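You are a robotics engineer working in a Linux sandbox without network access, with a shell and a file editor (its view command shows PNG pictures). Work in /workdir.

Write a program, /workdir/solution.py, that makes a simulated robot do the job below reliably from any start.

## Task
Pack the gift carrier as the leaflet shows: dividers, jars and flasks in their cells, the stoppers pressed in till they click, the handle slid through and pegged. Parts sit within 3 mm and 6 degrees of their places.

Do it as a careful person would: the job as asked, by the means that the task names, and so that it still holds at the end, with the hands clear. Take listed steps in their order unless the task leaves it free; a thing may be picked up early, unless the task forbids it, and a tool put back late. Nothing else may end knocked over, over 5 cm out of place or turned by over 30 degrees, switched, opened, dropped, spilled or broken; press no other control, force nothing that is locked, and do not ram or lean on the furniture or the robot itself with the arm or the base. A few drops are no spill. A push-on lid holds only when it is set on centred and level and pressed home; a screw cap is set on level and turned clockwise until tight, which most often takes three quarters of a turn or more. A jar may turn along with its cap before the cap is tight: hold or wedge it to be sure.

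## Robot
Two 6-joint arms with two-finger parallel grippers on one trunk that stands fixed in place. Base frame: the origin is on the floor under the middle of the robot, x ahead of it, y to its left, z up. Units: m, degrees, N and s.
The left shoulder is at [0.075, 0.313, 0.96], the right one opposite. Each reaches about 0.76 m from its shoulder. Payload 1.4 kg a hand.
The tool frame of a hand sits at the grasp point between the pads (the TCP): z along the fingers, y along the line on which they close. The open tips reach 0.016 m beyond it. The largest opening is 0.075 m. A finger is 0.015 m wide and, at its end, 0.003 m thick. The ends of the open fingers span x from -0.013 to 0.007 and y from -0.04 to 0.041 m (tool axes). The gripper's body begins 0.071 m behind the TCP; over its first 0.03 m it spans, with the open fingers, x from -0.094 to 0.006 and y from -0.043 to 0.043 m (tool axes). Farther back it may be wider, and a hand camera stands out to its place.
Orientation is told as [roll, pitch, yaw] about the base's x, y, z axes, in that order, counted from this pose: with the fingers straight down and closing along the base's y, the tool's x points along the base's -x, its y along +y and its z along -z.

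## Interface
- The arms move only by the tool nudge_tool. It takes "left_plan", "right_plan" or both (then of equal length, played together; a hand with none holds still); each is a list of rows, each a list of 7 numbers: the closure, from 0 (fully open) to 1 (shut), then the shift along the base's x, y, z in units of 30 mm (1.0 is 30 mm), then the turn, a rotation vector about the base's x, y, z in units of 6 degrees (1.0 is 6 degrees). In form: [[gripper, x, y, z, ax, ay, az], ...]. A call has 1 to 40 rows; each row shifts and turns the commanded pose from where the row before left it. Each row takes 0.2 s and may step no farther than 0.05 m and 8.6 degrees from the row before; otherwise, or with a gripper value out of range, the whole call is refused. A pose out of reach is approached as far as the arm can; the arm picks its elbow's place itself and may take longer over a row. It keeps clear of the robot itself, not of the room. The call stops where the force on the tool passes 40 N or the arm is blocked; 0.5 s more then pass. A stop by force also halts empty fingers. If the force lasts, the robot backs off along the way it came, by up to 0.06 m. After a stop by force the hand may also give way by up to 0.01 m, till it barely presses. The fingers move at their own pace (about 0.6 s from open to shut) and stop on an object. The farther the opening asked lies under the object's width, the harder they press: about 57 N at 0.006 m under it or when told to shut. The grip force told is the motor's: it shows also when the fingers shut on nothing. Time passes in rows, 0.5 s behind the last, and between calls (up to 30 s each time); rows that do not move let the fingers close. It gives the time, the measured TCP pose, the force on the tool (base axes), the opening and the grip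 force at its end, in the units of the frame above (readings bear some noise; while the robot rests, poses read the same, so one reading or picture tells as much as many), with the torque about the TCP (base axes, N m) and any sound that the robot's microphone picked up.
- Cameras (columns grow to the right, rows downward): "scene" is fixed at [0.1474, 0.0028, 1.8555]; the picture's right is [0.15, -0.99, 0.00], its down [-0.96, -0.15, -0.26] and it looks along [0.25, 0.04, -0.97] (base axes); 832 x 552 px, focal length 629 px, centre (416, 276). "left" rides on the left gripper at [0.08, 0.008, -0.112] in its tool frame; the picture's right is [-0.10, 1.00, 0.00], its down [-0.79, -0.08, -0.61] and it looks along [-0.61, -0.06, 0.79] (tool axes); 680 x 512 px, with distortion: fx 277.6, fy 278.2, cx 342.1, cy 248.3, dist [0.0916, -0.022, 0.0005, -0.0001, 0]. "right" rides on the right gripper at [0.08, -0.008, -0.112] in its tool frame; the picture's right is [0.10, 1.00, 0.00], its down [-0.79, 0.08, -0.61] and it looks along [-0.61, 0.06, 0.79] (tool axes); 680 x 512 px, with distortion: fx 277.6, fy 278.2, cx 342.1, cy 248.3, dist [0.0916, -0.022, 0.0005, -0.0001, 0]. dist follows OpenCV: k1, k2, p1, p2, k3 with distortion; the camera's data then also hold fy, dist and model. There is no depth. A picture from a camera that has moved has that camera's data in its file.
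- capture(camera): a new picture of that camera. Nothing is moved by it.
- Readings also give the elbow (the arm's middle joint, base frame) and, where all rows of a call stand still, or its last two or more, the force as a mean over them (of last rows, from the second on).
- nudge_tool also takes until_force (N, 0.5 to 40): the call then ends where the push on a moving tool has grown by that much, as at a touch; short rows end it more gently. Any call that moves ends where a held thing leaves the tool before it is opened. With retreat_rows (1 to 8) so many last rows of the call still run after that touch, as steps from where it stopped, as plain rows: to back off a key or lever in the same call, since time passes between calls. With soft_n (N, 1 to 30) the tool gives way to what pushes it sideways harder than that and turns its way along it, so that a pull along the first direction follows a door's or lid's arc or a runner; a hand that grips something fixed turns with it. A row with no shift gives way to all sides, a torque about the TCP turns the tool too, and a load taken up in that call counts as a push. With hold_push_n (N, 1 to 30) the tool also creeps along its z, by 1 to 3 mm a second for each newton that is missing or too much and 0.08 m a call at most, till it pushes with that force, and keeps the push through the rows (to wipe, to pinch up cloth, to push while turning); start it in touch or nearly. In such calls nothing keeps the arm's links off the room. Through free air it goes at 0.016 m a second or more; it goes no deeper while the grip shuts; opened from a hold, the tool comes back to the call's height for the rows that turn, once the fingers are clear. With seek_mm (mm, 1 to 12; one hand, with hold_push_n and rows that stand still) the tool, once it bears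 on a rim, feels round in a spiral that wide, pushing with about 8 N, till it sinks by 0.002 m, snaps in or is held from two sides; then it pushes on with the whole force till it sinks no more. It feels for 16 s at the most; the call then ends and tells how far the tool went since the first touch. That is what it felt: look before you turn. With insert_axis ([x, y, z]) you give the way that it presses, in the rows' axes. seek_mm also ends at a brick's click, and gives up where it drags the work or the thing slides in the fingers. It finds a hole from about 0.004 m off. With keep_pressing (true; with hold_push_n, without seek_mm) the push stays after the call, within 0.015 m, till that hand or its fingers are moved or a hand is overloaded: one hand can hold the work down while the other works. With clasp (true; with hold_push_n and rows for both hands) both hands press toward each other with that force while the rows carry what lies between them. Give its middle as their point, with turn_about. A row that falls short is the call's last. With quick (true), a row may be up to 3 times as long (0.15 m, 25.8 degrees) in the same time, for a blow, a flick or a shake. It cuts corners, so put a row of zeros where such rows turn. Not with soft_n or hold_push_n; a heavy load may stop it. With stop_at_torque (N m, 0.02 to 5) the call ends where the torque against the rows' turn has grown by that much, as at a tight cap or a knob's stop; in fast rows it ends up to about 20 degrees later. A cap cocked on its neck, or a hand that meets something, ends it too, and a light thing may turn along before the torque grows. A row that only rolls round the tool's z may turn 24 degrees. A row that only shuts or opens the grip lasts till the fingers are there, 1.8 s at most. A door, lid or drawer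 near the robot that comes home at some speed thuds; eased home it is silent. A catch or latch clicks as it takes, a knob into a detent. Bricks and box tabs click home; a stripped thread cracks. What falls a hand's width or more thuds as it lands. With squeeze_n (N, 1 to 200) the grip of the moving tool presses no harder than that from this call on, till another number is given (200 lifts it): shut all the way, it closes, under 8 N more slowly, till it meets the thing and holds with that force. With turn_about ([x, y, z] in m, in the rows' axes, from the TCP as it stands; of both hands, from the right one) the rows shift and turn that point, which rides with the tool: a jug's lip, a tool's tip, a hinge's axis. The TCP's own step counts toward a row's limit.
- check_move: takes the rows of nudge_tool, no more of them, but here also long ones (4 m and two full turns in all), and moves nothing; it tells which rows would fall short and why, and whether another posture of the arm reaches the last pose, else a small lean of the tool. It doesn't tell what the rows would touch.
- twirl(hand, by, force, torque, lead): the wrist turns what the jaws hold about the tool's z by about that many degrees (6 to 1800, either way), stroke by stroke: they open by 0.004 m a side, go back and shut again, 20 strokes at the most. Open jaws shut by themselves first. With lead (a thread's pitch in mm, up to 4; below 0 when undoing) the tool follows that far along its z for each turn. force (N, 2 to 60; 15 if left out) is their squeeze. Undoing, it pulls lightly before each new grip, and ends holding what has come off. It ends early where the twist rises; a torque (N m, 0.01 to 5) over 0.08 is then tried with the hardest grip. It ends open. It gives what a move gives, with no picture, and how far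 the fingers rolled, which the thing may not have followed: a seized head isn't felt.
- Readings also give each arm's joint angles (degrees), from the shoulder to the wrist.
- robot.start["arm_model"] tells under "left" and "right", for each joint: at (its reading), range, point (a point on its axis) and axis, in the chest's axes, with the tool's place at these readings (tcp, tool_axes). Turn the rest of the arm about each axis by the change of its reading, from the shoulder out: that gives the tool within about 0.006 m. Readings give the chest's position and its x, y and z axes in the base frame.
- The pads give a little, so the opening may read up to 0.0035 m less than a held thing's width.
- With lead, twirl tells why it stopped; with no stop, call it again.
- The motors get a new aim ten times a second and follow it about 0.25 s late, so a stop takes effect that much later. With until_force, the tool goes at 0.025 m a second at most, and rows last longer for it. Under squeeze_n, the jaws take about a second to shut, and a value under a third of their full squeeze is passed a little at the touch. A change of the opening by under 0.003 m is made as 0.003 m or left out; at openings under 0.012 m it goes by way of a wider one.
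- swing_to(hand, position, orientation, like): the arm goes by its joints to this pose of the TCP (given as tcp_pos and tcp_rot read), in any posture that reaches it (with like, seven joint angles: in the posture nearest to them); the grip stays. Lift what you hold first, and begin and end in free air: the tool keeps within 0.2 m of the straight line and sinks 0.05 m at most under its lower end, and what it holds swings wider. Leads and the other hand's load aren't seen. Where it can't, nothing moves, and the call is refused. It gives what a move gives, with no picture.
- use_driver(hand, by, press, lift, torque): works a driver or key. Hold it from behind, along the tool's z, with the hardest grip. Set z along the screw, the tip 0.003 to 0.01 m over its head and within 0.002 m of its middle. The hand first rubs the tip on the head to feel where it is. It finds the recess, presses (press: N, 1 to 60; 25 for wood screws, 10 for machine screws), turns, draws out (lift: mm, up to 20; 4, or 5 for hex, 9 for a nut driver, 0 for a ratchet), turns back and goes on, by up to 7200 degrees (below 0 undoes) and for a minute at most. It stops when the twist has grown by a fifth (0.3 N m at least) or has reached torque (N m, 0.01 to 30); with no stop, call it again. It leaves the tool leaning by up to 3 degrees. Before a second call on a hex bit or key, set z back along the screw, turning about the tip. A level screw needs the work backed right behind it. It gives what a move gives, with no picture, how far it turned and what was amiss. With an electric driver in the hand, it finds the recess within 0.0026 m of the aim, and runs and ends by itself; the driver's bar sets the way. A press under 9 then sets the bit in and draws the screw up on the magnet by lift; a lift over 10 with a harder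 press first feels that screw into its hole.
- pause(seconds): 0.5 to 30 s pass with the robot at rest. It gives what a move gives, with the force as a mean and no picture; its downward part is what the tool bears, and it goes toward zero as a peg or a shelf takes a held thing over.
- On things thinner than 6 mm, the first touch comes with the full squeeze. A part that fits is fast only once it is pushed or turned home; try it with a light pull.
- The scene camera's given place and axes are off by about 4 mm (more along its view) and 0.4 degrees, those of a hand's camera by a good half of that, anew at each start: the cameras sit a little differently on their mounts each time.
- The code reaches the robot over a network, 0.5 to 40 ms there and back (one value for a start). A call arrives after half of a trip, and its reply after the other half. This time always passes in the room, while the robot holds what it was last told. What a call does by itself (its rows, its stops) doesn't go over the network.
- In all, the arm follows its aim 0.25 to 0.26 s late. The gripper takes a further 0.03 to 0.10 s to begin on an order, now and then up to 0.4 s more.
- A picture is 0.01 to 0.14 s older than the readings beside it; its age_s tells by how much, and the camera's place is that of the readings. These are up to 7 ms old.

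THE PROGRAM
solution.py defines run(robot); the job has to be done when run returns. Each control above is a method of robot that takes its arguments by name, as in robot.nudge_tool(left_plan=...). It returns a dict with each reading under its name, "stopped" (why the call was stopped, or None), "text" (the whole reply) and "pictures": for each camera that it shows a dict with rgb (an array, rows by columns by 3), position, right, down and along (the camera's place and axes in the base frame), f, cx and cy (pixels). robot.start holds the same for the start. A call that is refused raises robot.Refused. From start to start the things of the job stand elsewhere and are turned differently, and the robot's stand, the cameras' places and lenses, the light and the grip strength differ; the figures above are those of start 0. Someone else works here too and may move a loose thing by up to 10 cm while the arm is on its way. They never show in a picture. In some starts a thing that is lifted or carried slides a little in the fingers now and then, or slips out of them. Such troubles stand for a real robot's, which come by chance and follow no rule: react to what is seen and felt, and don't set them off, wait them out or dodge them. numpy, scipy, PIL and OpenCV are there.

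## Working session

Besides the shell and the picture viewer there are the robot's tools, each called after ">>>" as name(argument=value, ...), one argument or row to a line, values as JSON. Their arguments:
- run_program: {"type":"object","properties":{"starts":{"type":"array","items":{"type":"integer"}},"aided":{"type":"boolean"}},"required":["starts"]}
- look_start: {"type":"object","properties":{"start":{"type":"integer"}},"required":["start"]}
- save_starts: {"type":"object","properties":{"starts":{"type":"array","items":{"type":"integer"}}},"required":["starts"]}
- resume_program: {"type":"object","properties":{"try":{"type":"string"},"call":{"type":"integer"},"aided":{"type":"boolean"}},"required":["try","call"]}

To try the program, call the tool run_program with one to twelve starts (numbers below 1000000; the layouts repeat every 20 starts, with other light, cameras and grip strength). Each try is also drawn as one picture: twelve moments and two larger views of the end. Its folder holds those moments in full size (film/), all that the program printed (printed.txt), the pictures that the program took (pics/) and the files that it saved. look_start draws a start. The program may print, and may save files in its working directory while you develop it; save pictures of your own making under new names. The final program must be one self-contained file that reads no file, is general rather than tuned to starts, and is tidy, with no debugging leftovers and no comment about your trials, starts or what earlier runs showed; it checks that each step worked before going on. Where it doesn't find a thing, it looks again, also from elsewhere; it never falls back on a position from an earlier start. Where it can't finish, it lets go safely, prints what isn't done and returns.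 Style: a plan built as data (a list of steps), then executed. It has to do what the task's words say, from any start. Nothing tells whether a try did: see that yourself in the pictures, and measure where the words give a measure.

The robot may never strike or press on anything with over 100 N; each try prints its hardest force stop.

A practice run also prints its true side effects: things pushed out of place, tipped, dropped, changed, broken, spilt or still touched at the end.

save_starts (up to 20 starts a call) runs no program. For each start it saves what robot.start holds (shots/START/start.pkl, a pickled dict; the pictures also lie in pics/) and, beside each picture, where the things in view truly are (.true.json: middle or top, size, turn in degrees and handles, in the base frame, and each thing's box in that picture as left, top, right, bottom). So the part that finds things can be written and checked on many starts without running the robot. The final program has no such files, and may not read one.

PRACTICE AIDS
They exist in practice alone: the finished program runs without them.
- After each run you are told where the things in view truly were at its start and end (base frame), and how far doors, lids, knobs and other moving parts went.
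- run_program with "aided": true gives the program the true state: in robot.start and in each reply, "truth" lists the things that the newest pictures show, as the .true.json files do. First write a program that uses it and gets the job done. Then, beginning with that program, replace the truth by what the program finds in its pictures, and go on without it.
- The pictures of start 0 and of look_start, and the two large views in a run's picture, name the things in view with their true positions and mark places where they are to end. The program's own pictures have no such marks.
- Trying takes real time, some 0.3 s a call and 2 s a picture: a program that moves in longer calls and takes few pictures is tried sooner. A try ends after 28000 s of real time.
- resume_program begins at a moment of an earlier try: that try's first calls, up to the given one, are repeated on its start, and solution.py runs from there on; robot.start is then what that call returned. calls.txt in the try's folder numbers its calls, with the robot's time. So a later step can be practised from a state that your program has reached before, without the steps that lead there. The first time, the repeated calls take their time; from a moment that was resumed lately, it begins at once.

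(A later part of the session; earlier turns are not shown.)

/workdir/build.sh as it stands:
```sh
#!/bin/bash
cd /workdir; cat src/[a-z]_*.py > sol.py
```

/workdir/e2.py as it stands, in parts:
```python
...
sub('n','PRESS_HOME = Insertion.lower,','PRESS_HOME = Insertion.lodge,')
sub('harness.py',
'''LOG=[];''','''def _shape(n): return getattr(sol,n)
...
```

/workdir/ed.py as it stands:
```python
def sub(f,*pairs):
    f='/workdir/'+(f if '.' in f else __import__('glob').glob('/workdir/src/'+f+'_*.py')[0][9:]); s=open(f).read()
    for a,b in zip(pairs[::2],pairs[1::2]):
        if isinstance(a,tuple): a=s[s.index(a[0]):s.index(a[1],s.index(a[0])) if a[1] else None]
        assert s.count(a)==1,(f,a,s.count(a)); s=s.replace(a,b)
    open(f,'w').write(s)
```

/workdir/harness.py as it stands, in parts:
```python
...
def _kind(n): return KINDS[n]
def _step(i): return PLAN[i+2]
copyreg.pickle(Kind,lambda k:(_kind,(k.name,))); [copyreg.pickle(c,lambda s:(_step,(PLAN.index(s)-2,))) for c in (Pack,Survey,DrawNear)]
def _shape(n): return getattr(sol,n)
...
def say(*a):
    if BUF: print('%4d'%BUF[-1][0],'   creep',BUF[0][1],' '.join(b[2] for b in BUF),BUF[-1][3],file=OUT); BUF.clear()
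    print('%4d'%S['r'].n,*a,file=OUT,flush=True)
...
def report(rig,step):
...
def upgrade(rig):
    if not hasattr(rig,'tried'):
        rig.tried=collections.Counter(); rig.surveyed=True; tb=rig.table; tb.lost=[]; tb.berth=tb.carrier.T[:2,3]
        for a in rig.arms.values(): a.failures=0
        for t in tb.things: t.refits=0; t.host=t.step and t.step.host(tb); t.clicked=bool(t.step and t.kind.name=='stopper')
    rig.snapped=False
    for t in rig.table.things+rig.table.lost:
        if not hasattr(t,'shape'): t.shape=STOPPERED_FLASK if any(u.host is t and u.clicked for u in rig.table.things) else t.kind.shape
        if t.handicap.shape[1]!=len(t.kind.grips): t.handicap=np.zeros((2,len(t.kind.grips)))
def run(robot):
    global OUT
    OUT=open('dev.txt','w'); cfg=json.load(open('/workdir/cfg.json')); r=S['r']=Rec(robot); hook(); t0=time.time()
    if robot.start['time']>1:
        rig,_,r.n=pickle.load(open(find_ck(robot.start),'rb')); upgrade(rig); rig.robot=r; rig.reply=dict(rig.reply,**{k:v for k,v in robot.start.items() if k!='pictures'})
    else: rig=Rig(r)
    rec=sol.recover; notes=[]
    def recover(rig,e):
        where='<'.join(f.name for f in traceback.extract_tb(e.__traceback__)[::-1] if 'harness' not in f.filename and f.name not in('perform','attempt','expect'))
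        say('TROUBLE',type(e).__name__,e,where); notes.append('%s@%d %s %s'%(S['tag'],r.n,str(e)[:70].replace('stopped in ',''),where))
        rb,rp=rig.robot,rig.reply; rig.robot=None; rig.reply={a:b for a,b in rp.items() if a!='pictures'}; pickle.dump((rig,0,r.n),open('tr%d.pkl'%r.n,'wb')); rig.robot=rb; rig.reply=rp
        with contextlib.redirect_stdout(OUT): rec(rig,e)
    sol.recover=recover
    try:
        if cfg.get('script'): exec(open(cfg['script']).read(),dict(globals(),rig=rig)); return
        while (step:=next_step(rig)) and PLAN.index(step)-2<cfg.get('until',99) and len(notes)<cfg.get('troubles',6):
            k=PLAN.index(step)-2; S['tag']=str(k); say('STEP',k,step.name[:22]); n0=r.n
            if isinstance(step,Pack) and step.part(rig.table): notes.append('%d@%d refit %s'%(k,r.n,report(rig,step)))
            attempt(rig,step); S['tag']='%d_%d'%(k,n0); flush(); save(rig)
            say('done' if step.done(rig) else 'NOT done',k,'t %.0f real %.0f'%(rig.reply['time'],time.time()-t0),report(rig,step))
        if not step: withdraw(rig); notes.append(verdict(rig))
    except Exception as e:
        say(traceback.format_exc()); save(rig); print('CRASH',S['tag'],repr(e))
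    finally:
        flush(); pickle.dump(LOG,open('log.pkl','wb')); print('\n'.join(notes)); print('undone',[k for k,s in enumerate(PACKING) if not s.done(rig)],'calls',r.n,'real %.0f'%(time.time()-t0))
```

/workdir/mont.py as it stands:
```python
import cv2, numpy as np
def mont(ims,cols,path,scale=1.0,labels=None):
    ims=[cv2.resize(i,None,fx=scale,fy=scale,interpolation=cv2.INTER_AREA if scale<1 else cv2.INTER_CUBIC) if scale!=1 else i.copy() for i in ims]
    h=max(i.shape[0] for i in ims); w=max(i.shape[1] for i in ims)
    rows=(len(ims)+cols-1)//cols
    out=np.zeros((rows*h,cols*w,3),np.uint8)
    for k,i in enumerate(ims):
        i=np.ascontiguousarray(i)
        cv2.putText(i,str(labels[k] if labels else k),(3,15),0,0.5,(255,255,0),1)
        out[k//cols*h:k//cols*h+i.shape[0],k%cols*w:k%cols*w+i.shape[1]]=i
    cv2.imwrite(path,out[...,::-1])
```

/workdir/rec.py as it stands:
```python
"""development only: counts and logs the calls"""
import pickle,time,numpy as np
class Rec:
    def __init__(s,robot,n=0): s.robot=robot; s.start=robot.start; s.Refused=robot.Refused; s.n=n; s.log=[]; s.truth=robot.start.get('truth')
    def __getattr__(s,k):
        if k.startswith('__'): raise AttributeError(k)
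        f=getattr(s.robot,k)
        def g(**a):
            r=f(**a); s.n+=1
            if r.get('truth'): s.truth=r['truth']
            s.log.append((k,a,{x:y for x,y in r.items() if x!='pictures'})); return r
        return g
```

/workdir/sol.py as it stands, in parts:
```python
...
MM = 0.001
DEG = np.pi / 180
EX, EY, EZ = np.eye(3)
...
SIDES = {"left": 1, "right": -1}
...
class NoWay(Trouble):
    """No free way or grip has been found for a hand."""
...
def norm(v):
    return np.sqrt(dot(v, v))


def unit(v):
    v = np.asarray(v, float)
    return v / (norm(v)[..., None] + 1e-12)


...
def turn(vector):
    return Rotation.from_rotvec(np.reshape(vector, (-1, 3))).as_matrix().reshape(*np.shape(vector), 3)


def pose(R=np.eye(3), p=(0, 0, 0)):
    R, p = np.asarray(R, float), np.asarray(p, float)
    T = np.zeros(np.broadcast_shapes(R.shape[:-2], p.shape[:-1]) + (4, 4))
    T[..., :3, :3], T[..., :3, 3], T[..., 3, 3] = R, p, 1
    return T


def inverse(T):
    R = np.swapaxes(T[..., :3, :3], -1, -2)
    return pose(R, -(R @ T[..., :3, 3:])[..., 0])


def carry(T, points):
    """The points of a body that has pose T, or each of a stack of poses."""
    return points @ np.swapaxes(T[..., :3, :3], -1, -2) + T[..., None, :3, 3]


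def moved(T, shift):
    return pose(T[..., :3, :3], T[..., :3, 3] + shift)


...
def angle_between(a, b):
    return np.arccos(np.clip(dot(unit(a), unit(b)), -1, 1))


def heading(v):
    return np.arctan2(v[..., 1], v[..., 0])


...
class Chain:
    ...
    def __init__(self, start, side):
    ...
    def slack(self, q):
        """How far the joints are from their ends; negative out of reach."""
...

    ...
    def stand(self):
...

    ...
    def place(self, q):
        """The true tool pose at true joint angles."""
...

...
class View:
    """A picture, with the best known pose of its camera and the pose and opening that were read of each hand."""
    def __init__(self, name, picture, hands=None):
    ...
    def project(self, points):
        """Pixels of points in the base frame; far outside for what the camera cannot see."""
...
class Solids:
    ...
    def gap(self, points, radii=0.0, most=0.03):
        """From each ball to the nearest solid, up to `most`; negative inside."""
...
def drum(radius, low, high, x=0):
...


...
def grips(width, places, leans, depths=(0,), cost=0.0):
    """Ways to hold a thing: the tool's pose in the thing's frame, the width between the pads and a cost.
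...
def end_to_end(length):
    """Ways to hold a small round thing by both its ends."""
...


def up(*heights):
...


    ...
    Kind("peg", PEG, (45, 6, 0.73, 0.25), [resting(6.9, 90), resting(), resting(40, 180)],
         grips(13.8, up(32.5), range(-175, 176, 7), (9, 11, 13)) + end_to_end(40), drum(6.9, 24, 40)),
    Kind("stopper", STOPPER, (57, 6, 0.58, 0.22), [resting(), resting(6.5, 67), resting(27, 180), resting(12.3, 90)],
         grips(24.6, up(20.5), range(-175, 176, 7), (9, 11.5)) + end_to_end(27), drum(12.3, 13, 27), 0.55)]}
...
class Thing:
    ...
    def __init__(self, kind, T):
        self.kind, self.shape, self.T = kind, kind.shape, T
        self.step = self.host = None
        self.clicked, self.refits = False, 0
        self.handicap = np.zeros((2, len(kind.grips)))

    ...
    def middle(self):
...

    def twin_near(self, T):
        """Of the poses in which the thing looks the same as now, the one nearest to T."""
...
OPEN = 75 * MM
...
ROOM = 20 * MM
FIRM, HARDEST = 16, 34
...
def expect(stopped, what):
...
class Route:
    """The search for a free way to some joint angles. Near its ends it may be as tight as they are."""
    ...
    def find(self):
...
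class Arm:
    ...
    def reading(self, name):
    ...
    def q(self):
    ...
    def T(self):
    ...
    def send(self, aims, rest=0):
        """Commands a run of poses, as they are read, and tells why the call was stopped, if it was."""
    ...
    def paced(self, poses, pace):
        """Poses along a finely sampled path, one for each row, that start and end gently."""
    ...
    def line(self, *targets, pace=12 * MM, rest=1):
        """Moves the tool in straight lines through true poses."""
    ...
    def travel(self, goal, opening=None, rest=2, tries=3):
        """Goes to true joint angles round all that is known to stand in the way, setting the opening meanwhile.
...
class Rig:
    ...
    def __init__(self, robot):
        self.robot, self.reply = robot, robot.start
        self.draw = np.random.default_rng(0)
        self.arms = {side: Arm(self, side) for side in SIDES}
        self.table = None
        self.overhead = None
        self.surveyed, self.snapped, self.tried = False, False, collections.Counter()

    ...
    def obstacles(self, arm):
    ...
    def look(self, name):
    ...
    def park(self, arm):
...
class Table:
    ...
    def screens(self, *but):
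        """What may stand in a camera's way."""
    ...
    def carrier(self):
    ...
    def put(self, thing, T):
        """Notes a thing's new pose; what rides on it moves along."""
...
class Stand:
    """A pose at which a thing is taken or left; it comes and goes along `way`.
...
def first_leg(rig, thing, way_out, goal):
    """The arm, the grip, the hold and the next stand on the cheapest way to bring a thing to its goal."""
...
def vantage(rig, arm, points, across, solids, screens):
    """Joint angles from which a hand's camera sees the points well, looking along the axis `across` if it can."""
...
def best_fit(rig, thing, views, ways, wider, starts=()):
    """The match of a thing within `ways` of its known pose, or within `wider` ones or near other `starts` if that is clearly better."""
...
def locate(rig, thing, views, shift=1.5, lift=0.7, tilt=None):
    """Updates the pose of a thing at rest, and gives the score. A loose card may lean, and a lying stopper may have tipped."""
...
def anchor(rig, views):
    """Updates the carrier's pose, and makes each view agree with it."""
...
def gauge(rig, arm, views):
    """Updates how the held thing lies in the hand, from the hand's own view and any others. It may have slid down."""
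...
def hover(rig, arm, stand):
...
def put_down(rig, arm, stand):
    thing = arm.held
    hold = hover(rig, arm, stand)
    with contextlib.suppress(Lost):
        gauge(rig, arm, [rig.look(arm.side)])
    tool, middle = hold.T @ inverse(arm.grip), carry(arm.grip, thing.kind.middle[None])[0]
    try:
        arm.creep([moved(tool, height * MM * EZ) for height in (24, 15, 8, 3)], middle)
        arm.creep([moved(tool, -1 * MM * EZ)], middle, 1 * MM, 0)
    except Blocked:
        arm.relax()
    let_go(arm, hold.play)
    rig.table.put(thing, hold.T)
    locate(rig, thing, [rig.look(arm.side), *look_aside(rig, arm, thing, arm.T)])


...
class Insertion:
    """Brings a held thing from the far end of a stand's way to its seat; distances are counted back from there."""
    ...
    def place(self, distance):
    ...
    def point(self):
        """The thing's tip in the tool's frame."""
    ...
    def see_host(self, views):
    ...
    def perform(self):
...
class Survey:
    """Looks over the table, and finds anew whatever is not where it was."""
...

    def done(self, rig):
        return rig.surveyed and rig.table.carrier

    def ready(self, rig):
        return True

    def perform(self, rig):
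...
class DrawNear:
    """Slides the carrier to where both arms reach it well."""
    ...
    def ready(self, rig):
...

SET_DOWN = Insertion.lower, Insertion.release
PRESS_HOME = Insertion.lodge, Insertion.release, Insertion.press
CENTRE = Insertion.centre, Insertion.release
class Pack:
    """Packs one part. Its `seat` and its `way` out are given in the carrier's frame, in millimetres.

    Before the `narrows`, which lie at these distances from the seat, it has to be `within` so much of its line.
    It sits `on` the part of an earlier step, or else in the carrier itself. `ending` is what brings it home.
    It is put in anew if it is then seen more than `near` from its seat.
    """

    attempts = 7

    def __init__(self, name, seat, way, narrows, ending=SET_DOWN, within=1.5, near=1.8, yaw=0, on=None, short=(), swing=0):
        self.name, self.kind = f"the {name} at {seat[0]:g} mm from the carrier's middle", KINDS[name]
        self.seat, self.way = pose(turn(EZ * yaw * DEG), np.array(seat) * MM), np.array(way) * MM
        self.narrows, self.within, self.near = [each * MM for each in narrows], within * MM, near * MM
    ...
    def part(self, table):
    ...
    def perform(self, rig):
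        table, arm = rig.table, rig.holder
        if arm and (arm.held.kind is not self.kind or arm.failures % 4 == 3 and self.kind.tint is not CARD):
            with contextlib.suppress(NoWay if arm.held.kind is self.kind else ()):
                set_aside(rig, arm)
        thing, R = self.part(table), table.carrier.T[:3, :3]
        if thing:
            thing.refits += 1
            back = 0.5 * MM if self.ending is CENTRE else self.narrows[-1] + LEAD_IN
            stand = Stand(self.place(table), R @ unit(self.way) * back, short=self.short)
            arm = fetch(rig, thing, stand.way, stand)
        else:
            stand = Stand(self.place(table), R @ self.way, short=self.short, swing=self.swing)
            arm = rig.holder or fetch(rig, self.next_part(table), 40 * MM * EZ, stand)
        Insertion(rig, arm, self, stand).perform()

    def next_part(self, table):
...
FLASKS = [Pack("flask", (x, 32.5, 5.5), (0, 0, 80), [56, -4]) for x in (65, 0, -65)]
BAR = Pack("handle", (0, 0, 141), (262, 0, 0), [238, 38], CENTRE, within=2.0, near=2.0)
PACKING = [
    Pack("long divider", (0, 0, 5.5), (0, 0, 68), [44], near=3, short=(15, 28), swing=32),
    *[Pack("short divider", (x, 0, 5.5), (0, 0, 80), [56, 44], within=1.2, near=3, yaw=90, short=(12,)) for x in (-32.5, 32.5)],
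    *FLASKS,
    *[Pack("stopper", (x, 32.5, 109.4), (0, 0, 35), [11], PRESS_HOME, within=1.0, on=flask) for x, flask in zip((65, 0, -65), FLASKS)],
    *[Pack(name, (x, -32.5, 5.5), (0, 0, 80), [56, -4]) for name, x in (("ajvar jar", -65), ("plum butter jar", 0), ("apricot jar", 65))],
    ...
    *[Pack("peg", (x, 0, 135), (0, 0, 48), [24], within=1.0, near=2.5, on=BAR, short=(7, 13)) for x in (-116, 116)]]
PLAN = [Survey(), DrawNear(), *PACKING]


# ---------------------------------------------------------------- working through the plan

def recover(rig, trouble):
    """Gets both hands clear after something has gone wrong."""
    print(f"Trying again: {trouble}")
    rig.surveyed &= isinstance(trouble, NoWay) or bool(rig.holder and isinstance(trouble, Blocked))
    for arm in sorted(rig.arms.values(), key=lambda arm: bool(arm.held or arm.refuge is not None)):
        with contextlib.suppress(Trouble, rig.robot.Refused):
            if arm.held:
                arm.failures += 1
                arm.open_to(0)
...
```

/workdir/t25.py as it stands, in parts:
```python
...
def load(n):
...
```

```bash
cd /workdir; cat > e1.py <<'E'
from ed import sub
sub('h',
'''    def __init__(self, arm, goal, opening):
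        self.arm, self.opening, self.solids, self.care = arm, opening, arm.rig.obstacles(arm), 1
        self.load = carry(arm.grip, arm.held.kind.skin) if arm.held else ()
        self.ends = np.array([arm.q, goal])
        self.places, self.spare = arm.chain.place(self.ends), arm.clearance(self.ends, self.solids, opening, self.load) - 1 * MM
''','''    def __init__(self, arm, goal, opening):
        self.arm, self.solids, self.care = arm, arm.rig.obstacles(arm), 1
        self.openings = np.linspace(arm.opening, opening, round(abs(opening - arm.opening) / (35 * MM) + 1.4))
        self.load = carry(arm.grip, arm.held.kind.skin) if arm.held else ()
        self.ends = np.array([arm.q, goal])
        self.places, self.spare = arm.chain.place(self.ends), self.clearance(self.ends) - 1 * MM

    def clearance(self, q):
        return np.min([self.arm.clearance(q, self.solids, opening, self.load) for opening in self.openings], axis=0)
''',
"clear = self.arm.clearance(q, self.solids, self.opening, self.load) > np","clear = self.clearance(q) > np",
"path = Route(self, goal, max(self.opening, opening or 0)).find()","path = Route(self, goal, self.opening if opening is None else opening).find()",
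"radii.append(np.full(count, radius))","radii.append(np.full(count, radius + SAG))",
"ROOM = 20 * MM\n","ROOM, SAG = 20 * MM, 8 * MM\n",
'''            way = unit((carry(goal, point[None]) - carry(self.goal, point[None]))[0])
            expect(''','''            end, start, here = carry(np.array([goal, self.goal, self.T]), point[None])[:, 0]
            way = unit(end - start)
            expect(''',
'''            if self.reading("ft_force") @ way < -FIRM or lag > 6.5 * MM or norm(self.lead[:3]) > 18 * MM:''',
'''            if self.reading("ft_force") @ way < -FIRM or lag > 6 * MM + norm(np.cross(start - here, way)) or norm(self.lead[:3]) > 22 * MM:''',
'''        return self.line(self.T, rest=0)
''','''        return self.send(self.paced(np.array([self.aim, self.read]), 12 * MM))
''',
"if self.chain.slack(q).min() <= -2 * DEG:","if self.chain.slack(q).min() <= np.clip(self.chain.slack(q[0]) - 1 * DEG, -9 * DEG, -2 * DEG):")
sub('k',"BACK_OFF = 45 * MM","BACK_OFF = 56 * MM",
'''    live = np.flatnonzero((arm.chain.slack(q) > 4 * DEG) & (arm.clearance(q, rig.obstacles(arm), OPEN) > 0.7 * ROOM))
''','''    room = np.min([arm.clearance(q, rig.obstacles(arm), opening) for opening in (0, OPEN / 2, OPEN)], axis=0)
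    live = np.flatnonzero((arm.chain.slack(q) > 4 * DEG) & (room > 0.8 * ROOM))
''',
"[-60, -60, -50], [30, 60, -5]","[-60, -60, -45], [30, 60, 0]")
sub('l',
'''It may have slid down."""''','''It may have slid or swung."""''',
'''    ways[:3] += np.cross(carry(tool, 8 * MM * EZ[None])[0] - thing.T[:3, 3], ways[3:].T).T
''','''    pads = tool @ pose(p=8 * MM * EZ)
    ways[:3] += np.cross(pads[:3, 3] - thing.T[:3, 3], ways[3:].T).T
''',
'''    rig.table.put(thing, best_fit(rig, thing, views, usual, 3 * ways, [moved(thing.T, slid * MM * down) for slid in (0, 4, 8, 12)]).T)
''','''    starts = [moved(thing.T, slid * MM * down) for slid in (0, 4, 8, 12)]
    starts += [pads @ pose(turn(angle * DEG * EY)) @ inverse(pads) @ thing.T for angle in (-32, -24, -16, -8, 8, 16, 24, 32)]
    rig.table.put(thing, best_fit(rig, thing, views, usual, 3 * ways, starts).T)
''')
sub('m',"for distance in (34, 25, 17, 10, 4, 0)","for distance in (43, 33, 24, 16, 9, 4, 0)",
'''        self.see_host(views)
        gauge(self.rig, self.arm, views)
''','''        self.see_host(views)
        gauge(self.rig, self.arm, views)
        if angle_between(self.grip[:3, 2], self.arm.grip[:3, 2]) > 9 * DEG:
            raise NoWay(f"the {self.step.kind.name} has swung in the hand")
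''',
"self.hold, self.swing = hover(rig, arm, stand), stand.swing","self.hold, self.swing, self.grip = hover(rig, arm, stand), stand.swing, arm.grip")
E
python e1.py; ./build.sh; grep -n "STEP 1[34]" -A2 runs/028_start15/dev.txt | cut -c1-150| head; ls runs/028_start15/*.pkl | tail -12; grep -n "done 10\|STEP 11" runs/028_start14/dev.txt | head -3
```

```text
289: 897 STEP 13 the peg at -116 mm fro
290- 897  pick peg right at 340.8 -371.5 777.5 up -0.03 grip 9.1 0.0 41.8 lean 42 tilt 50 cost 2.8 play 3.5
291- 901    fit peg rr 0.85 n144 d -2.8 -0.8 0.8 1.2 1.4 -1.7 err -1.4 0.8 1.4 tilt 90/90
--
302: 932 STEP 14 the peg at 116 mm from
303- 932 TROUBLE NoWay no way to handle the peg first_leg<take<fetch
304-Trying again: no way to handle the peg
--
306: 933 STEP 14 the peg at 116 mm from
307- 933 TROUBLE NoWay no way to handle the peg first_leg<take<fetch
runs/028_start15/ck701.pkl
runs/028_start15/ck767.pkl
runs/028_start15/ck808.pkl
runs/028_start15/ck871.pkl
runs/028_start15/ck897.pkl
runs/028_start15/ck932.pkl
runs/028_start15/ck933.pkl
runs/028_start15/log.pkl
runs/028_start15/tr380.pkl
runs/028_start15/tr424.pkl
runs/028_start15/tr932.pkl
runs/028_start15/tr933.pkl
160: 548 done 10 t 778 real 780 mine -1.7 -0.1 0.4 | true -2.0 0.4 0.5 tilt 0
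161: 548 STEP 11 the apricot jar at 65 
189: 605 STEP 11 the apricot jar at 65 
```

```bash
cd /workdir; cat > t45.py <<'E'
import sys,pickle,harness
from sol import *
from dev import mont
np.set_printoptions(precision=2,suppress=True)
rig,k,n=pickle.load(open(sys.argv[1],'rb')); tb=rig.table
B=tb.boards[1]; print('board',B[:3,3]*1000,heading(B[:3,0])/DEG)
for t in tb.things:
    if t.kind.name=='peg' and not t.step:
        L=inverse(B)@t.T; print('tip',L[:3,3]*1000,'axis',L[:3,2],'head',carry(L,np.array([[0,0,.032]]))*1000,'world',t.middle*1000, 'gap',tb.fittings.gap(carry(t.T,t.kind.skin[t.kind.skin[:,2]>.0245])+EZ*.003).min()*1000)
E
for f in 028_start15/tr932; do OMP_NUM_THREADS=1 python t45.py runs/$f.pkl; done; for s in 0 10 14; do f=$(ls -d runs/02[5-8]_start$s | tail -1); c=$(ls $f/ck*.pkl | head -1); echo $c; OMP_NUM_THREADS=1 python t45.py $c; done; ls runs/028_start15/pics | tail -8
```

```text
board [ 436.68 -252.56  769.99] -83.85638405524406
tip [-49.92 -70.59   6.8 ] axis [ 0.98 -0.17  0.01] head [[-18.41 -76.15   7.12]] world [ 359.81 -230.43  777.02] gap 0.6675394
runs/025_start0/ck105.pkl
board [ 490.79 -213.84  769.95] -86.0789605578269
tip [  85.1  -106.5     7.15] axis [ 0.99  0.12 -0.01] head [[ 116.87 -102.67    6.83]] world [ 394.1  -325.67  776.98] gap 3.3530056
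tip [ -79.59 -118.71    7.89] axis [ 0.98 -0.22 -0.03] head [[ -48.37 -125.66    6.96]] world [ 363.91 -162.32  777.24] gap 3.3262255
runs/025_start10/ck105.pkl
board [ 392.13 -252.07  769.99] -84.14625142318916
tip [131.03 -79.94   7.7 ] axis [-0.95 -0.31 -0.03] head [[100.6  -89.79   6.6 ]] world [ 317.92 -372.28  777.08] gap 2.9337728
tip [  9.7  -69.99   9.  ] axis [-0.98 -0.16 -0.07] head [[-21.81 -75.08   6.78]] world [ 318.33 -249.59  777.67] gap 1.8345201
runs/028_start14/ck117.pkl
board [ 481.64 -279.88  770.  ] -91.13952429097877
tip [120.23 -60.85   7.84] axis [-0.6  -0.8  -0.03] head [[101.02 -86.42   6.86]] world [ 402.67 -386.55  777.27] gap 3.2159252
tip [  1.87 -74.97   7.27] axis [-1.   -0.05 -0.02] head [[-30.08 -76.69   6.49]] world [ 405.98 -260.27  776.82] gap 0.9927852
968_right.json
968_right.png
969_left.json
969_left.png
985_right.json
985_right.png
986_left.json
986_left.png
```

```bash
cd /workdir; python - <<'E'
import cv2,glob,pickle,harness,numpy as np
from sol import *
from dev import mont
rig,k,n=pickle.load(open('runs/028_start15/tr932.pkl','rb'))
t=[t for t in rig.table.things if t.kind.name=='peg' and not t.step][0]
import json,os
ims=[];lab=[]
c=[]
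for f in sorted(glob.glob('runs/028_start15/pics/*.json')):
    if 'true' in f: continue
    j=json.load(open(f)); 
    if int(os.path.basename(f)[:3])<930 or 'position' not in j: continue
    j['rgb']=cv2.imread(f[:-4]+'png')[...,::-1]
    try: v=View('x',j)
    except Exception as e: print(j.keys()); break
    p=v.project(t.middle[None])[0]; d=norm(v.T[:3,3]-t.middle)
    if 60<p[0]<620 and 60<p[1]<450: c.append((d,f,v,p))
c.sort(key=lambda x:x[0])
for d,f,v,p in c[:3]:
    x,y=p.astype(int); ims.append(cv2.resize(v.rgb[y-60:y+60,x-60:x+60],(360,360),interpolation=cv2.INTER_CUBIC)); lab.append(f[-14:])
print(lab); cv2.imwrite('v/x.jpg',np.hstack(ims)[...,::-1])
E
```

```text
['953_right.json']
```

View /workdir/v/x.jpg

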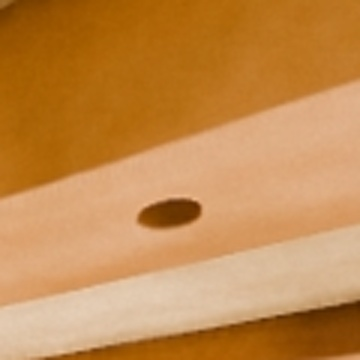

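```bash
cd /workdir; cat > e1.py <<'E'
from ed import sub
sub('e',"(9, 11, 13)) + end_to_end(40), drum(6.9, 24, 40)),",
"""(9, 11, 13)) + end_to_end(40)
         + grips(6, up(9, 14), (-105, -90, -75, -60, 60, 75, 90, 105), (11, 13), cost=1), drum(6.9, 24, 40)),""")
sub('e',"self.clicked, self.refits = False, 0","self.clicked, self.settled, self.refits = False, True, 0")
sub('n',
('    def done(self, rig):\n        thing = rig.table and self.part','    def ready(self, rig):\n        thing ='),
'''    def miss(self, table):
        """How far the part is from its seat; the handle can only be off along its way."""
        miss = self.part(table).middle - carry(self.place(table), self.kind.middle[None])[0]
        return abs(miss @ table.carrier.T[:3, 0]) if self.ending is CENTRE and norm(miss) < 5 * MM else norm(miss)

    def done(self, rig):
        thing = rig.table and self.part(rig.table)
        if not thing or self.ending is PRESS_HOME:
            return thing and thing.clicked
        place = self.place(rig.table)
        lean = angle_between(thing.twin_near(place)[:3, 2], place[:3, 2])
        return thing.settled and self.miss(rig.table) < max(self.near, 2.5 * MM) and lean < 5 * DEG

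''',
'''        Insertion(rig, arm, self, stand).perform()
''','''        thing = arm.held
        Insertion(rig, arm, self, stand).perform()
        thing.settled = self.miss(table) < self.near + 0.3 * MM * thing.refits
''',
"CENTRE, within=2.0, near=2.0)","CENTRE, within=2.0, near=1.4)",
"It is put in anew if it is then seen more than `near` from its seat.","It is put in anew if it is then seen more than `near` from its seat, or later on more than 2.5 mm.")
sub('harness.py',"        if not hasattr(t,'shape')","        if not hasattr(t,'settled'): t.settled=True\n        if not hasattr(t,'shape')")
E
python e1.py; ./build.sh; cat > t46.py <<'E'
import sys,pickle,harness,time
from sol import *
np.set_printoptions(precision=1,suppress=True)
for f in sys.argv[2:]:
    rig,k,n=pickle.load(open('runs/'+f+'.pkl','rb')); harness.upgrade(rig); tb=rig.table
    for t in tb.things:
        if sys.argv[1] in t.kind.name and not t.step and (t.T[2,2]<.9 or 'all' in f):
            s=[s for s in PACKING if s.kind is t.kind and not s.part(tb)][-1]
            place=tb.carrier.T@s.seat; t0=time.time()
            goal=Stand(place,tb.carrier.T[:3,:3]@s.way,short=s.short)
            try:
                arm,g,h,st=first_leg(rig,t,40*MM*EZ,goal); G=t.kind.grips[g]
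                print(f,t.kind.name,arm.side,'w',t.kind.widths[g]*1000,G[:3,3]*1000,'lean %.0f'%(np.arctan2(-G[0,2],-G[2,2])/DEG),'tilt %.0f cost %.1f play %.1f'%(angle_between((h.T@G)[:3,2],-EZ)/DEG,h.cost,h.play*1000),'direct' if st is goal else ('via',st.T[:3,3]*1000,round(st.T[2,2],1)),'%.1fs'%(time.time()-t0))
            except NoWay as e: print(f,e)
E
ls runs/025_start0/ck* runs/025_start10/ck* | tr '\n' ' '; OMP_NUM_THREADS=1 python t46.py peg 028_start15/tr932; OMP_NUM_THREADS=1 python t46.py plum 028_start27/ck624
```

```text
runs/025_start0/ck105.pkl runs/025_start0/ck138.pkl runs/025_start0/ck171.pkl runs/025_start0/ck210.pkl runs/025_start0/ck255.pkl runs/025_start0/ck300.pkl runs/025_start0/ck324.pkl runs/025_start0/ck365.pkl runs/025_start0/ck411.pkl runs/025_start0/ck452.pkl runs/025_start0/ck490.pkl runs/025_start0/ck51.pkl runs/025_start0/ck528.pkl runs/025_start0/ck566.pkl runs/025_start0/ck627.pkl runs/025_start0/ck65.pkl runs/025_start0/ck669.pkl runs/025_start0/ck706.pkl runs/025_start10/ck105.pkl runs/025_start10/ck138.pkl runs/025_start10/ck171.pkl runs/025_start10/ck217.pkl runs/025_start10/ck255.pkl runs/025_start10/ck293.pkl runs/025_start10/ck301.pkl runs/025_start10/ck350.pkl runs/025_start10/ck399.pkl runs/025_start10/ck475.pkl runs/025_start10/ck51.pkl runs/025_start10/ck514.pkl runs/025_start10/ck553.pkl runs/025_start10/ck591.pkl runs/025_start10/ck629.pkl runs/025_start10/ck65.pkl runs/025_start10/ck667.pkl runs/025_start10/ck726.pkl runs/025_start10/ck778.pkl runs/025_start10/ck808.pkl 028_start15/tr932 peg right w 6.0 [13.   0.   8.5] lean 90 tilt 12 cost 1.4 play 3.5 ('via', array([ 419. , -219. ,  776.9]), np.float64(0.0)) 5.7s
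028_start27/ck624 plum butter jar left w 56.0 [-0.   0.  39.5] lean 91 tilt 3 cost 0.4 play 7.5 ('via', array([473.6, 429. , 788. ]), np.float64(0.0)) 3.5s
```

```bash
cd /workdir; cat > e1.py <<'E'
from ed import sub
sub('n','''SET_DOWN = Insertion.lower''','''class Review:
    """Measures the packed vessels once more, for they can be nudged while their neighbours go in."""

    name, attempts = "checking the vessels", 2

    def done(self, rig):
        return rig.reviewed

    def ready(self, rig):
        return rig.table and rig.table.carrier and not rig.holder

    def perform(self, rig):
        table, views = rig.table, []
        vessels = [thing for thing in table.things if thing.step and thing.kind.filled]
        tops = carry(table.carrier.T, np.array([(x, y, 110) for x in (-65, 0, 65) for y in (-32, 32)]) * MM)
        for side, arm in rig.arms.items():
            arm.travel(vantage(rig, arm, tops, unit([-0.5, 0.6 * SIDES[side], 1]), rig.obstacles(arm), table.screens(*vessels)), OPEN)
            views.append(rig.look(side))
            rig.park(arm)
        anchor(rig, views)
        for thing in vessels:
            locate(rig, thing, views, 1.5, 0.4, 0.3)
        rig.reviewed = True


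SET_DOWN = Insertion.lower''',
('PACKING = [','\n\n# ---------------------------------------------------------------- working'),
'''PLAN = [
    Survey(),
    DrawNear(),
    Pack("long divider", (0, 0, 5.5), (0, 0, 68), [44], near=3, short=(15, 28), swing=32),
    *[Pack("short divider", (x, 0, 5.5), (0, 0, 80), [56, 44], within=1.2, near=3, yaw=90, short=(12,)) for x in (-32.5, 32.5)],
    *FLASKS,
    *[Pack("stopper", (x, 32.5, 109.4), (0, 0, 35), [11], PRESS_HOME, within=1.0, on=flask) for x, flask in zip((65, 0, -65), FLASKS)],
    *[Pack(name, (x, -32.5, 5.5), (0, 0, 80), [56, -4]) for name, x in (("ajvar jar", -65), ("plum butter jar", 0), ("apricot jar", 65))],
    Review(),
    BAR,
    *[Pack("peg", (x, 0, 135), (0, 0, 48), [24], within=1.0, near=2.5, on=BAR, short=(7, 13)) for x in (-116, 116)]]
PACKING = [step for step in PLAN if isinstance(step, Pack)]
''')
sub('i',"self.surveyed, self.snapped, self.tried = False, False, collections.Counter()","self.surveyed = self.reviewed = self.snapped = False\n        self.tried = collections.Counter()")
sub('harness.py',"def _step(i): return PLAN[i+2]","def idx(s): return PACKING.index(s) if isinstance(s,Pack) else {Survey:-2,DrawNear:-1,Review:11.5}[type(s)]\ndef _step(i): return next(s for s in PLAN if idx(s)==i)",
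"(_step,(PLAN.index(s)-2,))) for c in (Pack,Survey,DrawNear)]","(_step,(idx(s),))) for c in (Pack,Survey,DrawNear,Review)]",
"and PLAN.index(step)-2<cfg","and idx(step)<cfg","k=PLAN.index(step)-2;","k=idx(step);",
"S['tag']='%d_%d'%(k,n0)","S['tag']='%s_%d'%(k,n0)","notes.append('%d@%d refit","notes.append('%s@%d refit",
"    rig.snapped=False\n","    rig.snapped=False; rig.reviewed=getattr(rig,'reviewed',False)\n",
"'t %.0f real %.0f'%(rig.reply['time'],time.time()-t0),report(rig,step))","'t %.0f real %.0f'%(rig.reply['time'],time.time()-t0),report(rig,step))\n            if k==11.5: [say('   review',idx(s),report(rig,s)) for s in PACKING if s.kind.filled]")
E
python e1.py; ./build.sh; cat t39.py | head -30; for s in 24 17 25 28; do echo == $s; grep -E "done (3|4|5|9|10|11) " runs/028_start$s/dev.txt | awk '{ $0=$0; sub(/t [0-9]+ real [0-9]+/,""); print }' | cut -c1-90; done
```

```text
import harness,sys,re,glob
from dev import *
np.set_printoptions(precision=1,suppress=True,linewidth=200,floatmode='fixed')
for run in sorted(glob.glob(sys.argv[1])):
    L=pickle.load(open(run+'/log.pkl','rb'))
    for line in open(run+'/dev.txt'):
        m=re.match(r' *(\d+) (NOT )?done (3|4|5|9|10|11) .*mine (\S+) (\S+) .*true (\S+) (\S+)',line)
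        if not m: continue
        n=int(m[1]); rig=pickle.load(open(f'{run}/ck{n}.pkl','rb'))[0]; step=PACKING[int(m[3])]; ls=[l for l in L if l['n']<=n and l['held']]; a=rig.arms[ls[-1]['side']]; C=step.place(rig.table)
        if n-ls[-1]['n']>8: continue
        rows=[l for l in L if ls[-3]['n']<=l['n']<=ls[-1]['n']+1]; out=[]
        for l in rows:
            X=inverse(C)@a.chain.place(a.chain.true_angles(l['read']))@a.grip; out.append(X[:3,3]*1000)
        print(run[-3:],m[3].rjust(2),a.side[0],*out,'tilt',X[:2,2]/DEG,'mine',m[4],m[5],'true',m[6],m[7])
== 24
 259 done 3  mine 0.5 0.6 0.1 | true 0.3 0.6 -0.0 tilt 0
 315 NOT done 4  mine 3.7 -2.3 -0.1 | true 3.4 -2.4 -0.0 tilt 0
 343 done 4  mine -0.0 -0.6 0.3 | true -0.7 -0.5 -0.0 tilt 0
 392 done 5  mine -1.0 0.6 -0.3 | true -0.7 0.4 -0.0 tilt 0
 571 done 9  mine 0.6 0.4 -0.3 | true 0.5 0.4 0.5 tilt 0
 612 done 10  mine -0.2 0.5 -0.2 | true 0.5 0.5 0.5 tilt 0
 660 done 11  mine -1.5 -0.5 0.3 | true -1.5 -0.4 0.5 tilt 0
== 17
 266 done 3  mine 1.5 0.4 0.1 | true 1.5 0.3 -0.0 tilt 0
 311 done 4  mine -0.8 0.7 0.1 | true -1.5 1.5 -0.0 tilt 0
 352 done 5  mine -0.0 0.1 0.1 | true -0.5 0.6 -0.0 tilt 0
 430 done 3  mine -0.2 0.1 0.3 | true -0.5 -0.6 -0.0 tilt 0
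 570 NOT done 4  mine 0.1 2.5 -0.2 | true 0.3 2.5 -0.0 tilt 0
 572 NOT done 4  mine 0.1 2.5 -0.2 | true -0.2 0.5 -0.0 tilt 0
 648 done 4  mine -0.5 -0.7 0.2 | true -1.2 -0.5 -0.0 tilt 0
== 25
 238 done 3  mine 0.2 0.8 -0.1 | true 0.3 0.6 -0.0 tilt 0
 279 done 4  mine 0.0 -0.1 0.1 | true -0.7 0.5 -0.0 tilt 0
 333 NOT done 5  mine -1.7 0.8 -0.2 | true -1.7 1.3 -0.0 tilt 0
 360 done 5  mine 0.8 0.4 -0.5 | true 1.3 0.4 -0.0 tilt 0
 574 done 9  mine 1.0 0.1 -0.1 | true 1.5 0.4 0.5 tilt 0
 622 done 10  mine -0.0 -0.2 -0.4 | true 0.5 0.5 0.5 tilt 0
 670 done 11  mine 0.9 -0.5 0.1 | true 1.5 0.7 0.5 tilt 0
== 28
 249 NOT done 3  mine -0.8 -2.7 0.0 | true -1.1 -2.2 -0.0 tilt 0
 293 done 3  mine -0.9 -0.5 0.1 | true -1.2 -0.2 -0.0 tilt 0
 335 done 4  mine -0.3 0.2 -0.2 | true -0.2 0.5 -0.0 tilt 0
 398 NOT done 5  mine 2.2 -1.4 0.0 | true 1.8 -1.7 -0.0 tilt 0
 436 done 5  mine 0.4 0.3 0.0 | true 0.7 0.3 -0.0 tilt 0
 623 done 9  mine -0.5 -0.7 -0.2 | true 0.0 -0.8 0.5 tilt 0
 664 done 10  mine -0.2 0.5 0.3 | true -0.0 1.5 0.5 tilt 0
 723 done 11  mine -0.4 -0.3 -0.2 | true 0.1 0.8 0.5 tilt 0
```

```bash
cd /workdir; OMP_NUM_THREADS=1 python t39.py 'runs/028_start2[458]' | cut -c1-170; awk '$1>=288 && $1<=315' runs/028_start24/dev.txt | cut -c1-200
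```

```text
t24  3 l [1.3 1.3 4.7] [-1.3 -1.7  1.4] [0.1 0.2 1.1] [3.4 2.1 2.2] tilt [-0.8 -0.4] mine 0.5 0.6 true 0.3 0.6
t24  4 l [0.7 0.9 4.1] [0.4 0.6 2.9] [ 0.8 -0.3  0.4] [2.8 2.2 0.5] tilt [-0.5 -0.5] mine 3.7 -2.3 true 3.4 -2.4
t24  4 r [-0.5 -0.4  4.1] [-1.2  0.5  1.0] [-1.0  0.4 -0.3] [-0.9  0.4 -0.1] tilt [-0.1  0.2] mine -0.0 -0.6 true -0.7 -0.5
t24  5 l [-0.3 -0.1  3.2] [0.3 0.2 0.3] [ 0.2 -0.1  0.1] [ 1.8  2.3 -1.4] tilt [-0.4 -0.5] mine -1.0 0.6 true -0.7 0.4
t24  9 l [ 0.0 -0.1  2.9] [0.4 0.7 0.2] [0.9 0.1 0.1] [ 0.9  0.3 -1.7] tilt [-0.2 -0.1] mine 0.6 0.4 true 0.5 0.4
t24 10 l [-0.0  0.5  2.6] [-0.0  0.2 -0.1] [ 0.1  0.0 -0.2] [ 2.3  1.9 -1.3] tilt [-0.5 -0.4] mine -0.2 0.5 true 0.5 0.5
t24 11 l [-0.5  0.5  4.8] [ 0.1 -0.2  0.3] [-0.2  0.2  0.0] [ 5.2  4.5 -0.2] tilt [-0.9 -0.9] mine -1.5 -0.5 true -1.5 -0.4
t25  3 l [ 1.2 -1.0  3.6] [-0.3  0.2 -0.3] [ 0.0 -0.4 -1.2] [6.6 5.3 4.2] tilt [-1.1 -1.0] mine 0.2 0.8 true 0.3 0.6
t25  4 l [-0.7 -0.6  2.0] [-0.7 -0.4 -0.2] [-0.8 -0.3 -0.5] [ 3.5  4.8 -1.1] tilt [-0.7 -0.9] mine 0.0 -0.1 true -0.7 0.5
t25  5 l [-2.3  1.6  1.6] [-1.4  0.9  0.7] [-2.1  0.9 -0.2] [-1.8  3.1 -1.6] tilt [ 0.0 -0.7] mine -1.7 0.8 true -1.7 1.3
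t25  5 l [-0.5 -3.3  6.6] [ 1.7 -1.1  2.9] [ 1.4 -1.1  1.0] [2.1 1.5 0.4] tilt [-0.3 -0.3] mine 0.8 0.4 true 1.3 0.4
t25  9 l [-0.3 -1.1  4.2] [-0.4 -1.2  1.9] [-0.0 -0.5  0.5] [ 0.1 -0.4  0.3] tilt [-0.0 -0.1] mine 1.0 0.1 true 1.5 0.4
t25 10 l [1.1 1.1 6.0] [-0.1  0.2 -0.3] [-0.1  0.1 -0.5] [1.5 0.5 0.1] tilt [-0.5 -0.3] mine -0.0 -0.2 true 0.5 0.5
t25 11 l [ 0.3 -1.2  3.5] [ 0.3 -1.6  0.4] [ 1.0 -0.7 -0.1] [5.8 1.8 1.6] tilt [-0.8 -0.7] mine 0.9 -0.5 true 1.5 0.7
t28  3 l [1.1 3.3 6.7] [-1.2 -1.9  0.8] [-0.9 -2.1  0.4] [-1.7 -1.7  0.6] tilt [0.1 0.1] mine -0.8 -2.7 true -1.1 -2.2
t28  3 r [-0.7 -1.4  2.2] [-1.4 -0.8  1.9] [-0.3 -1.1  0.9] [ 0.7 -2.1 -0.3] tilt [-0.1 -0.0] mine -0.9 -0.5 true -1.2 -0.2
t28  4 l [0.1 1.5 3.6] [-1.7  0.3 -0.1] [-1.7  0.5 -0.3] [-0.6  1.1  0.6] tilt [-0.3 -0.2] mine -0.3 0.2 true -0.2 0.5
t28  5 l [-1.2  0.6  3.4] [-2.0  0.1 -1.1] [-0.7  0.5 -1.1] [ 0.9  2.7 -0.8] tilt [-0.2 -0.5] mine 2.2 -1.4 true 1.8 -1.7
t28  5 l [ 2.9 -1.2  4.0] [ 2.3 -1.7  2.2] [ 1.5 -1.6  0.5] [ 1.8 -1.1  0.7] tilt [-0.2 -0.0] mine 0.4 0.3 true 0.7 0.3
t28  9 l [ 0.7 -1.3  3.0] [ 1.8 -1.6 -0.3] [ 0.8 -1.2 -0.2] [ 1.4  0.3 -0.8] tilt [-0.1  0.1] mine -0.5 -0.7 true 0.0 -0.8
t28 10 l [ 0.5 -0.0  3.1] [ 0.1 -0.4  0.1] [-0.4  0.2 -0.1] [ 2.1  2.5 -0.7] tilt [-0.4 -0.3] mine -0.2 0.5 true -0.0 1.5
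t28 11 l [-1.0 -3.8  1.3] [ 0.7 -3.4  1.4] [ 1.2 -3.1 -0.4] [4.7 1.4 1.1] tilt [-0.6 -0.6] mine -0.4 -0.3 true 0.1 0.8
 295    creep l 0.7/-1 1.3/1 0.1/-1 1.1/-1 1.1g1 0.4g2 0.6g1 1.1g2 0.6g1 1.3g1 0.4g0 0.8g-1 lead 3.2 -2.0 -1.1 F -0.7 -0.2 -0.9
 297    fit carrier lr 0.52 n712 d 0.8 -0.2 -0.0 -0.0 -0.0 -0.3 
 297    fit flask lr 0.52 n229 d -0.0 -0.4 -0.1 0.1 0.0 0.0 err -0.3 -0.3 -0.6 tilt 1/1
 310    creep l 1.8/0 0.9/-0 0.6/-0 1.1/1 0.1g1 2.7/-1 1.2/-3 2.1/2 1.2/-1 0.6/1 0.7/1 lead 2.6 -2.7 -0.7 F -0.6 0.0 0.0
 314    fit carrier lr 0.54 n774 d -0.0 0.0 -0.0 -0.0 -0.0 0.1 
 314    fit flask lr 0.49 n255 d -2.4 -3.6 -0.1 0.2 0.4 -0.0 err 0.1 -0.4 -0.1 tilt 0/0
 315 NOT done 4 t 470 real 580 mine 3.7 -2.3 -0.1 | true 3.4 -2.4 -0.0 tilt 0
 315 STEP 4 the flask at 0 mm from
 315  pick flask right at 396.2 5.4 823.5 up 1.00 grip 0.5 0.0 100.1 lean -14 tilt 14 cost 0.2 play 7.5
```

```bash
cd /workdir; cat > e1.py <<'E'
from ed import sub
sub('k',"plays=(4.5,), short","plays=(10, 7, 4.5), short",
"yield Stand(T, 35 * MM * EZ), 2","yield Stand(T, 35 * MM * EZ, (9,)), 2")
E
python e1.py; ./build.sh; OMP_NUM_THREADS=1 python t46.py peg 028_start15/tr932; cat solution.py
```

```text
028_start15/tr932 peg right w 6.0 [13.   0.   8.5] lean 90 tilt 12 cost 1.4 play 3.5 ('via', array([ 419. , -219. ,  776.9]), np.float64(0.0)) 6.7s
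import sys; sys.path.insert(0,'/workdir')
from harness import run
```

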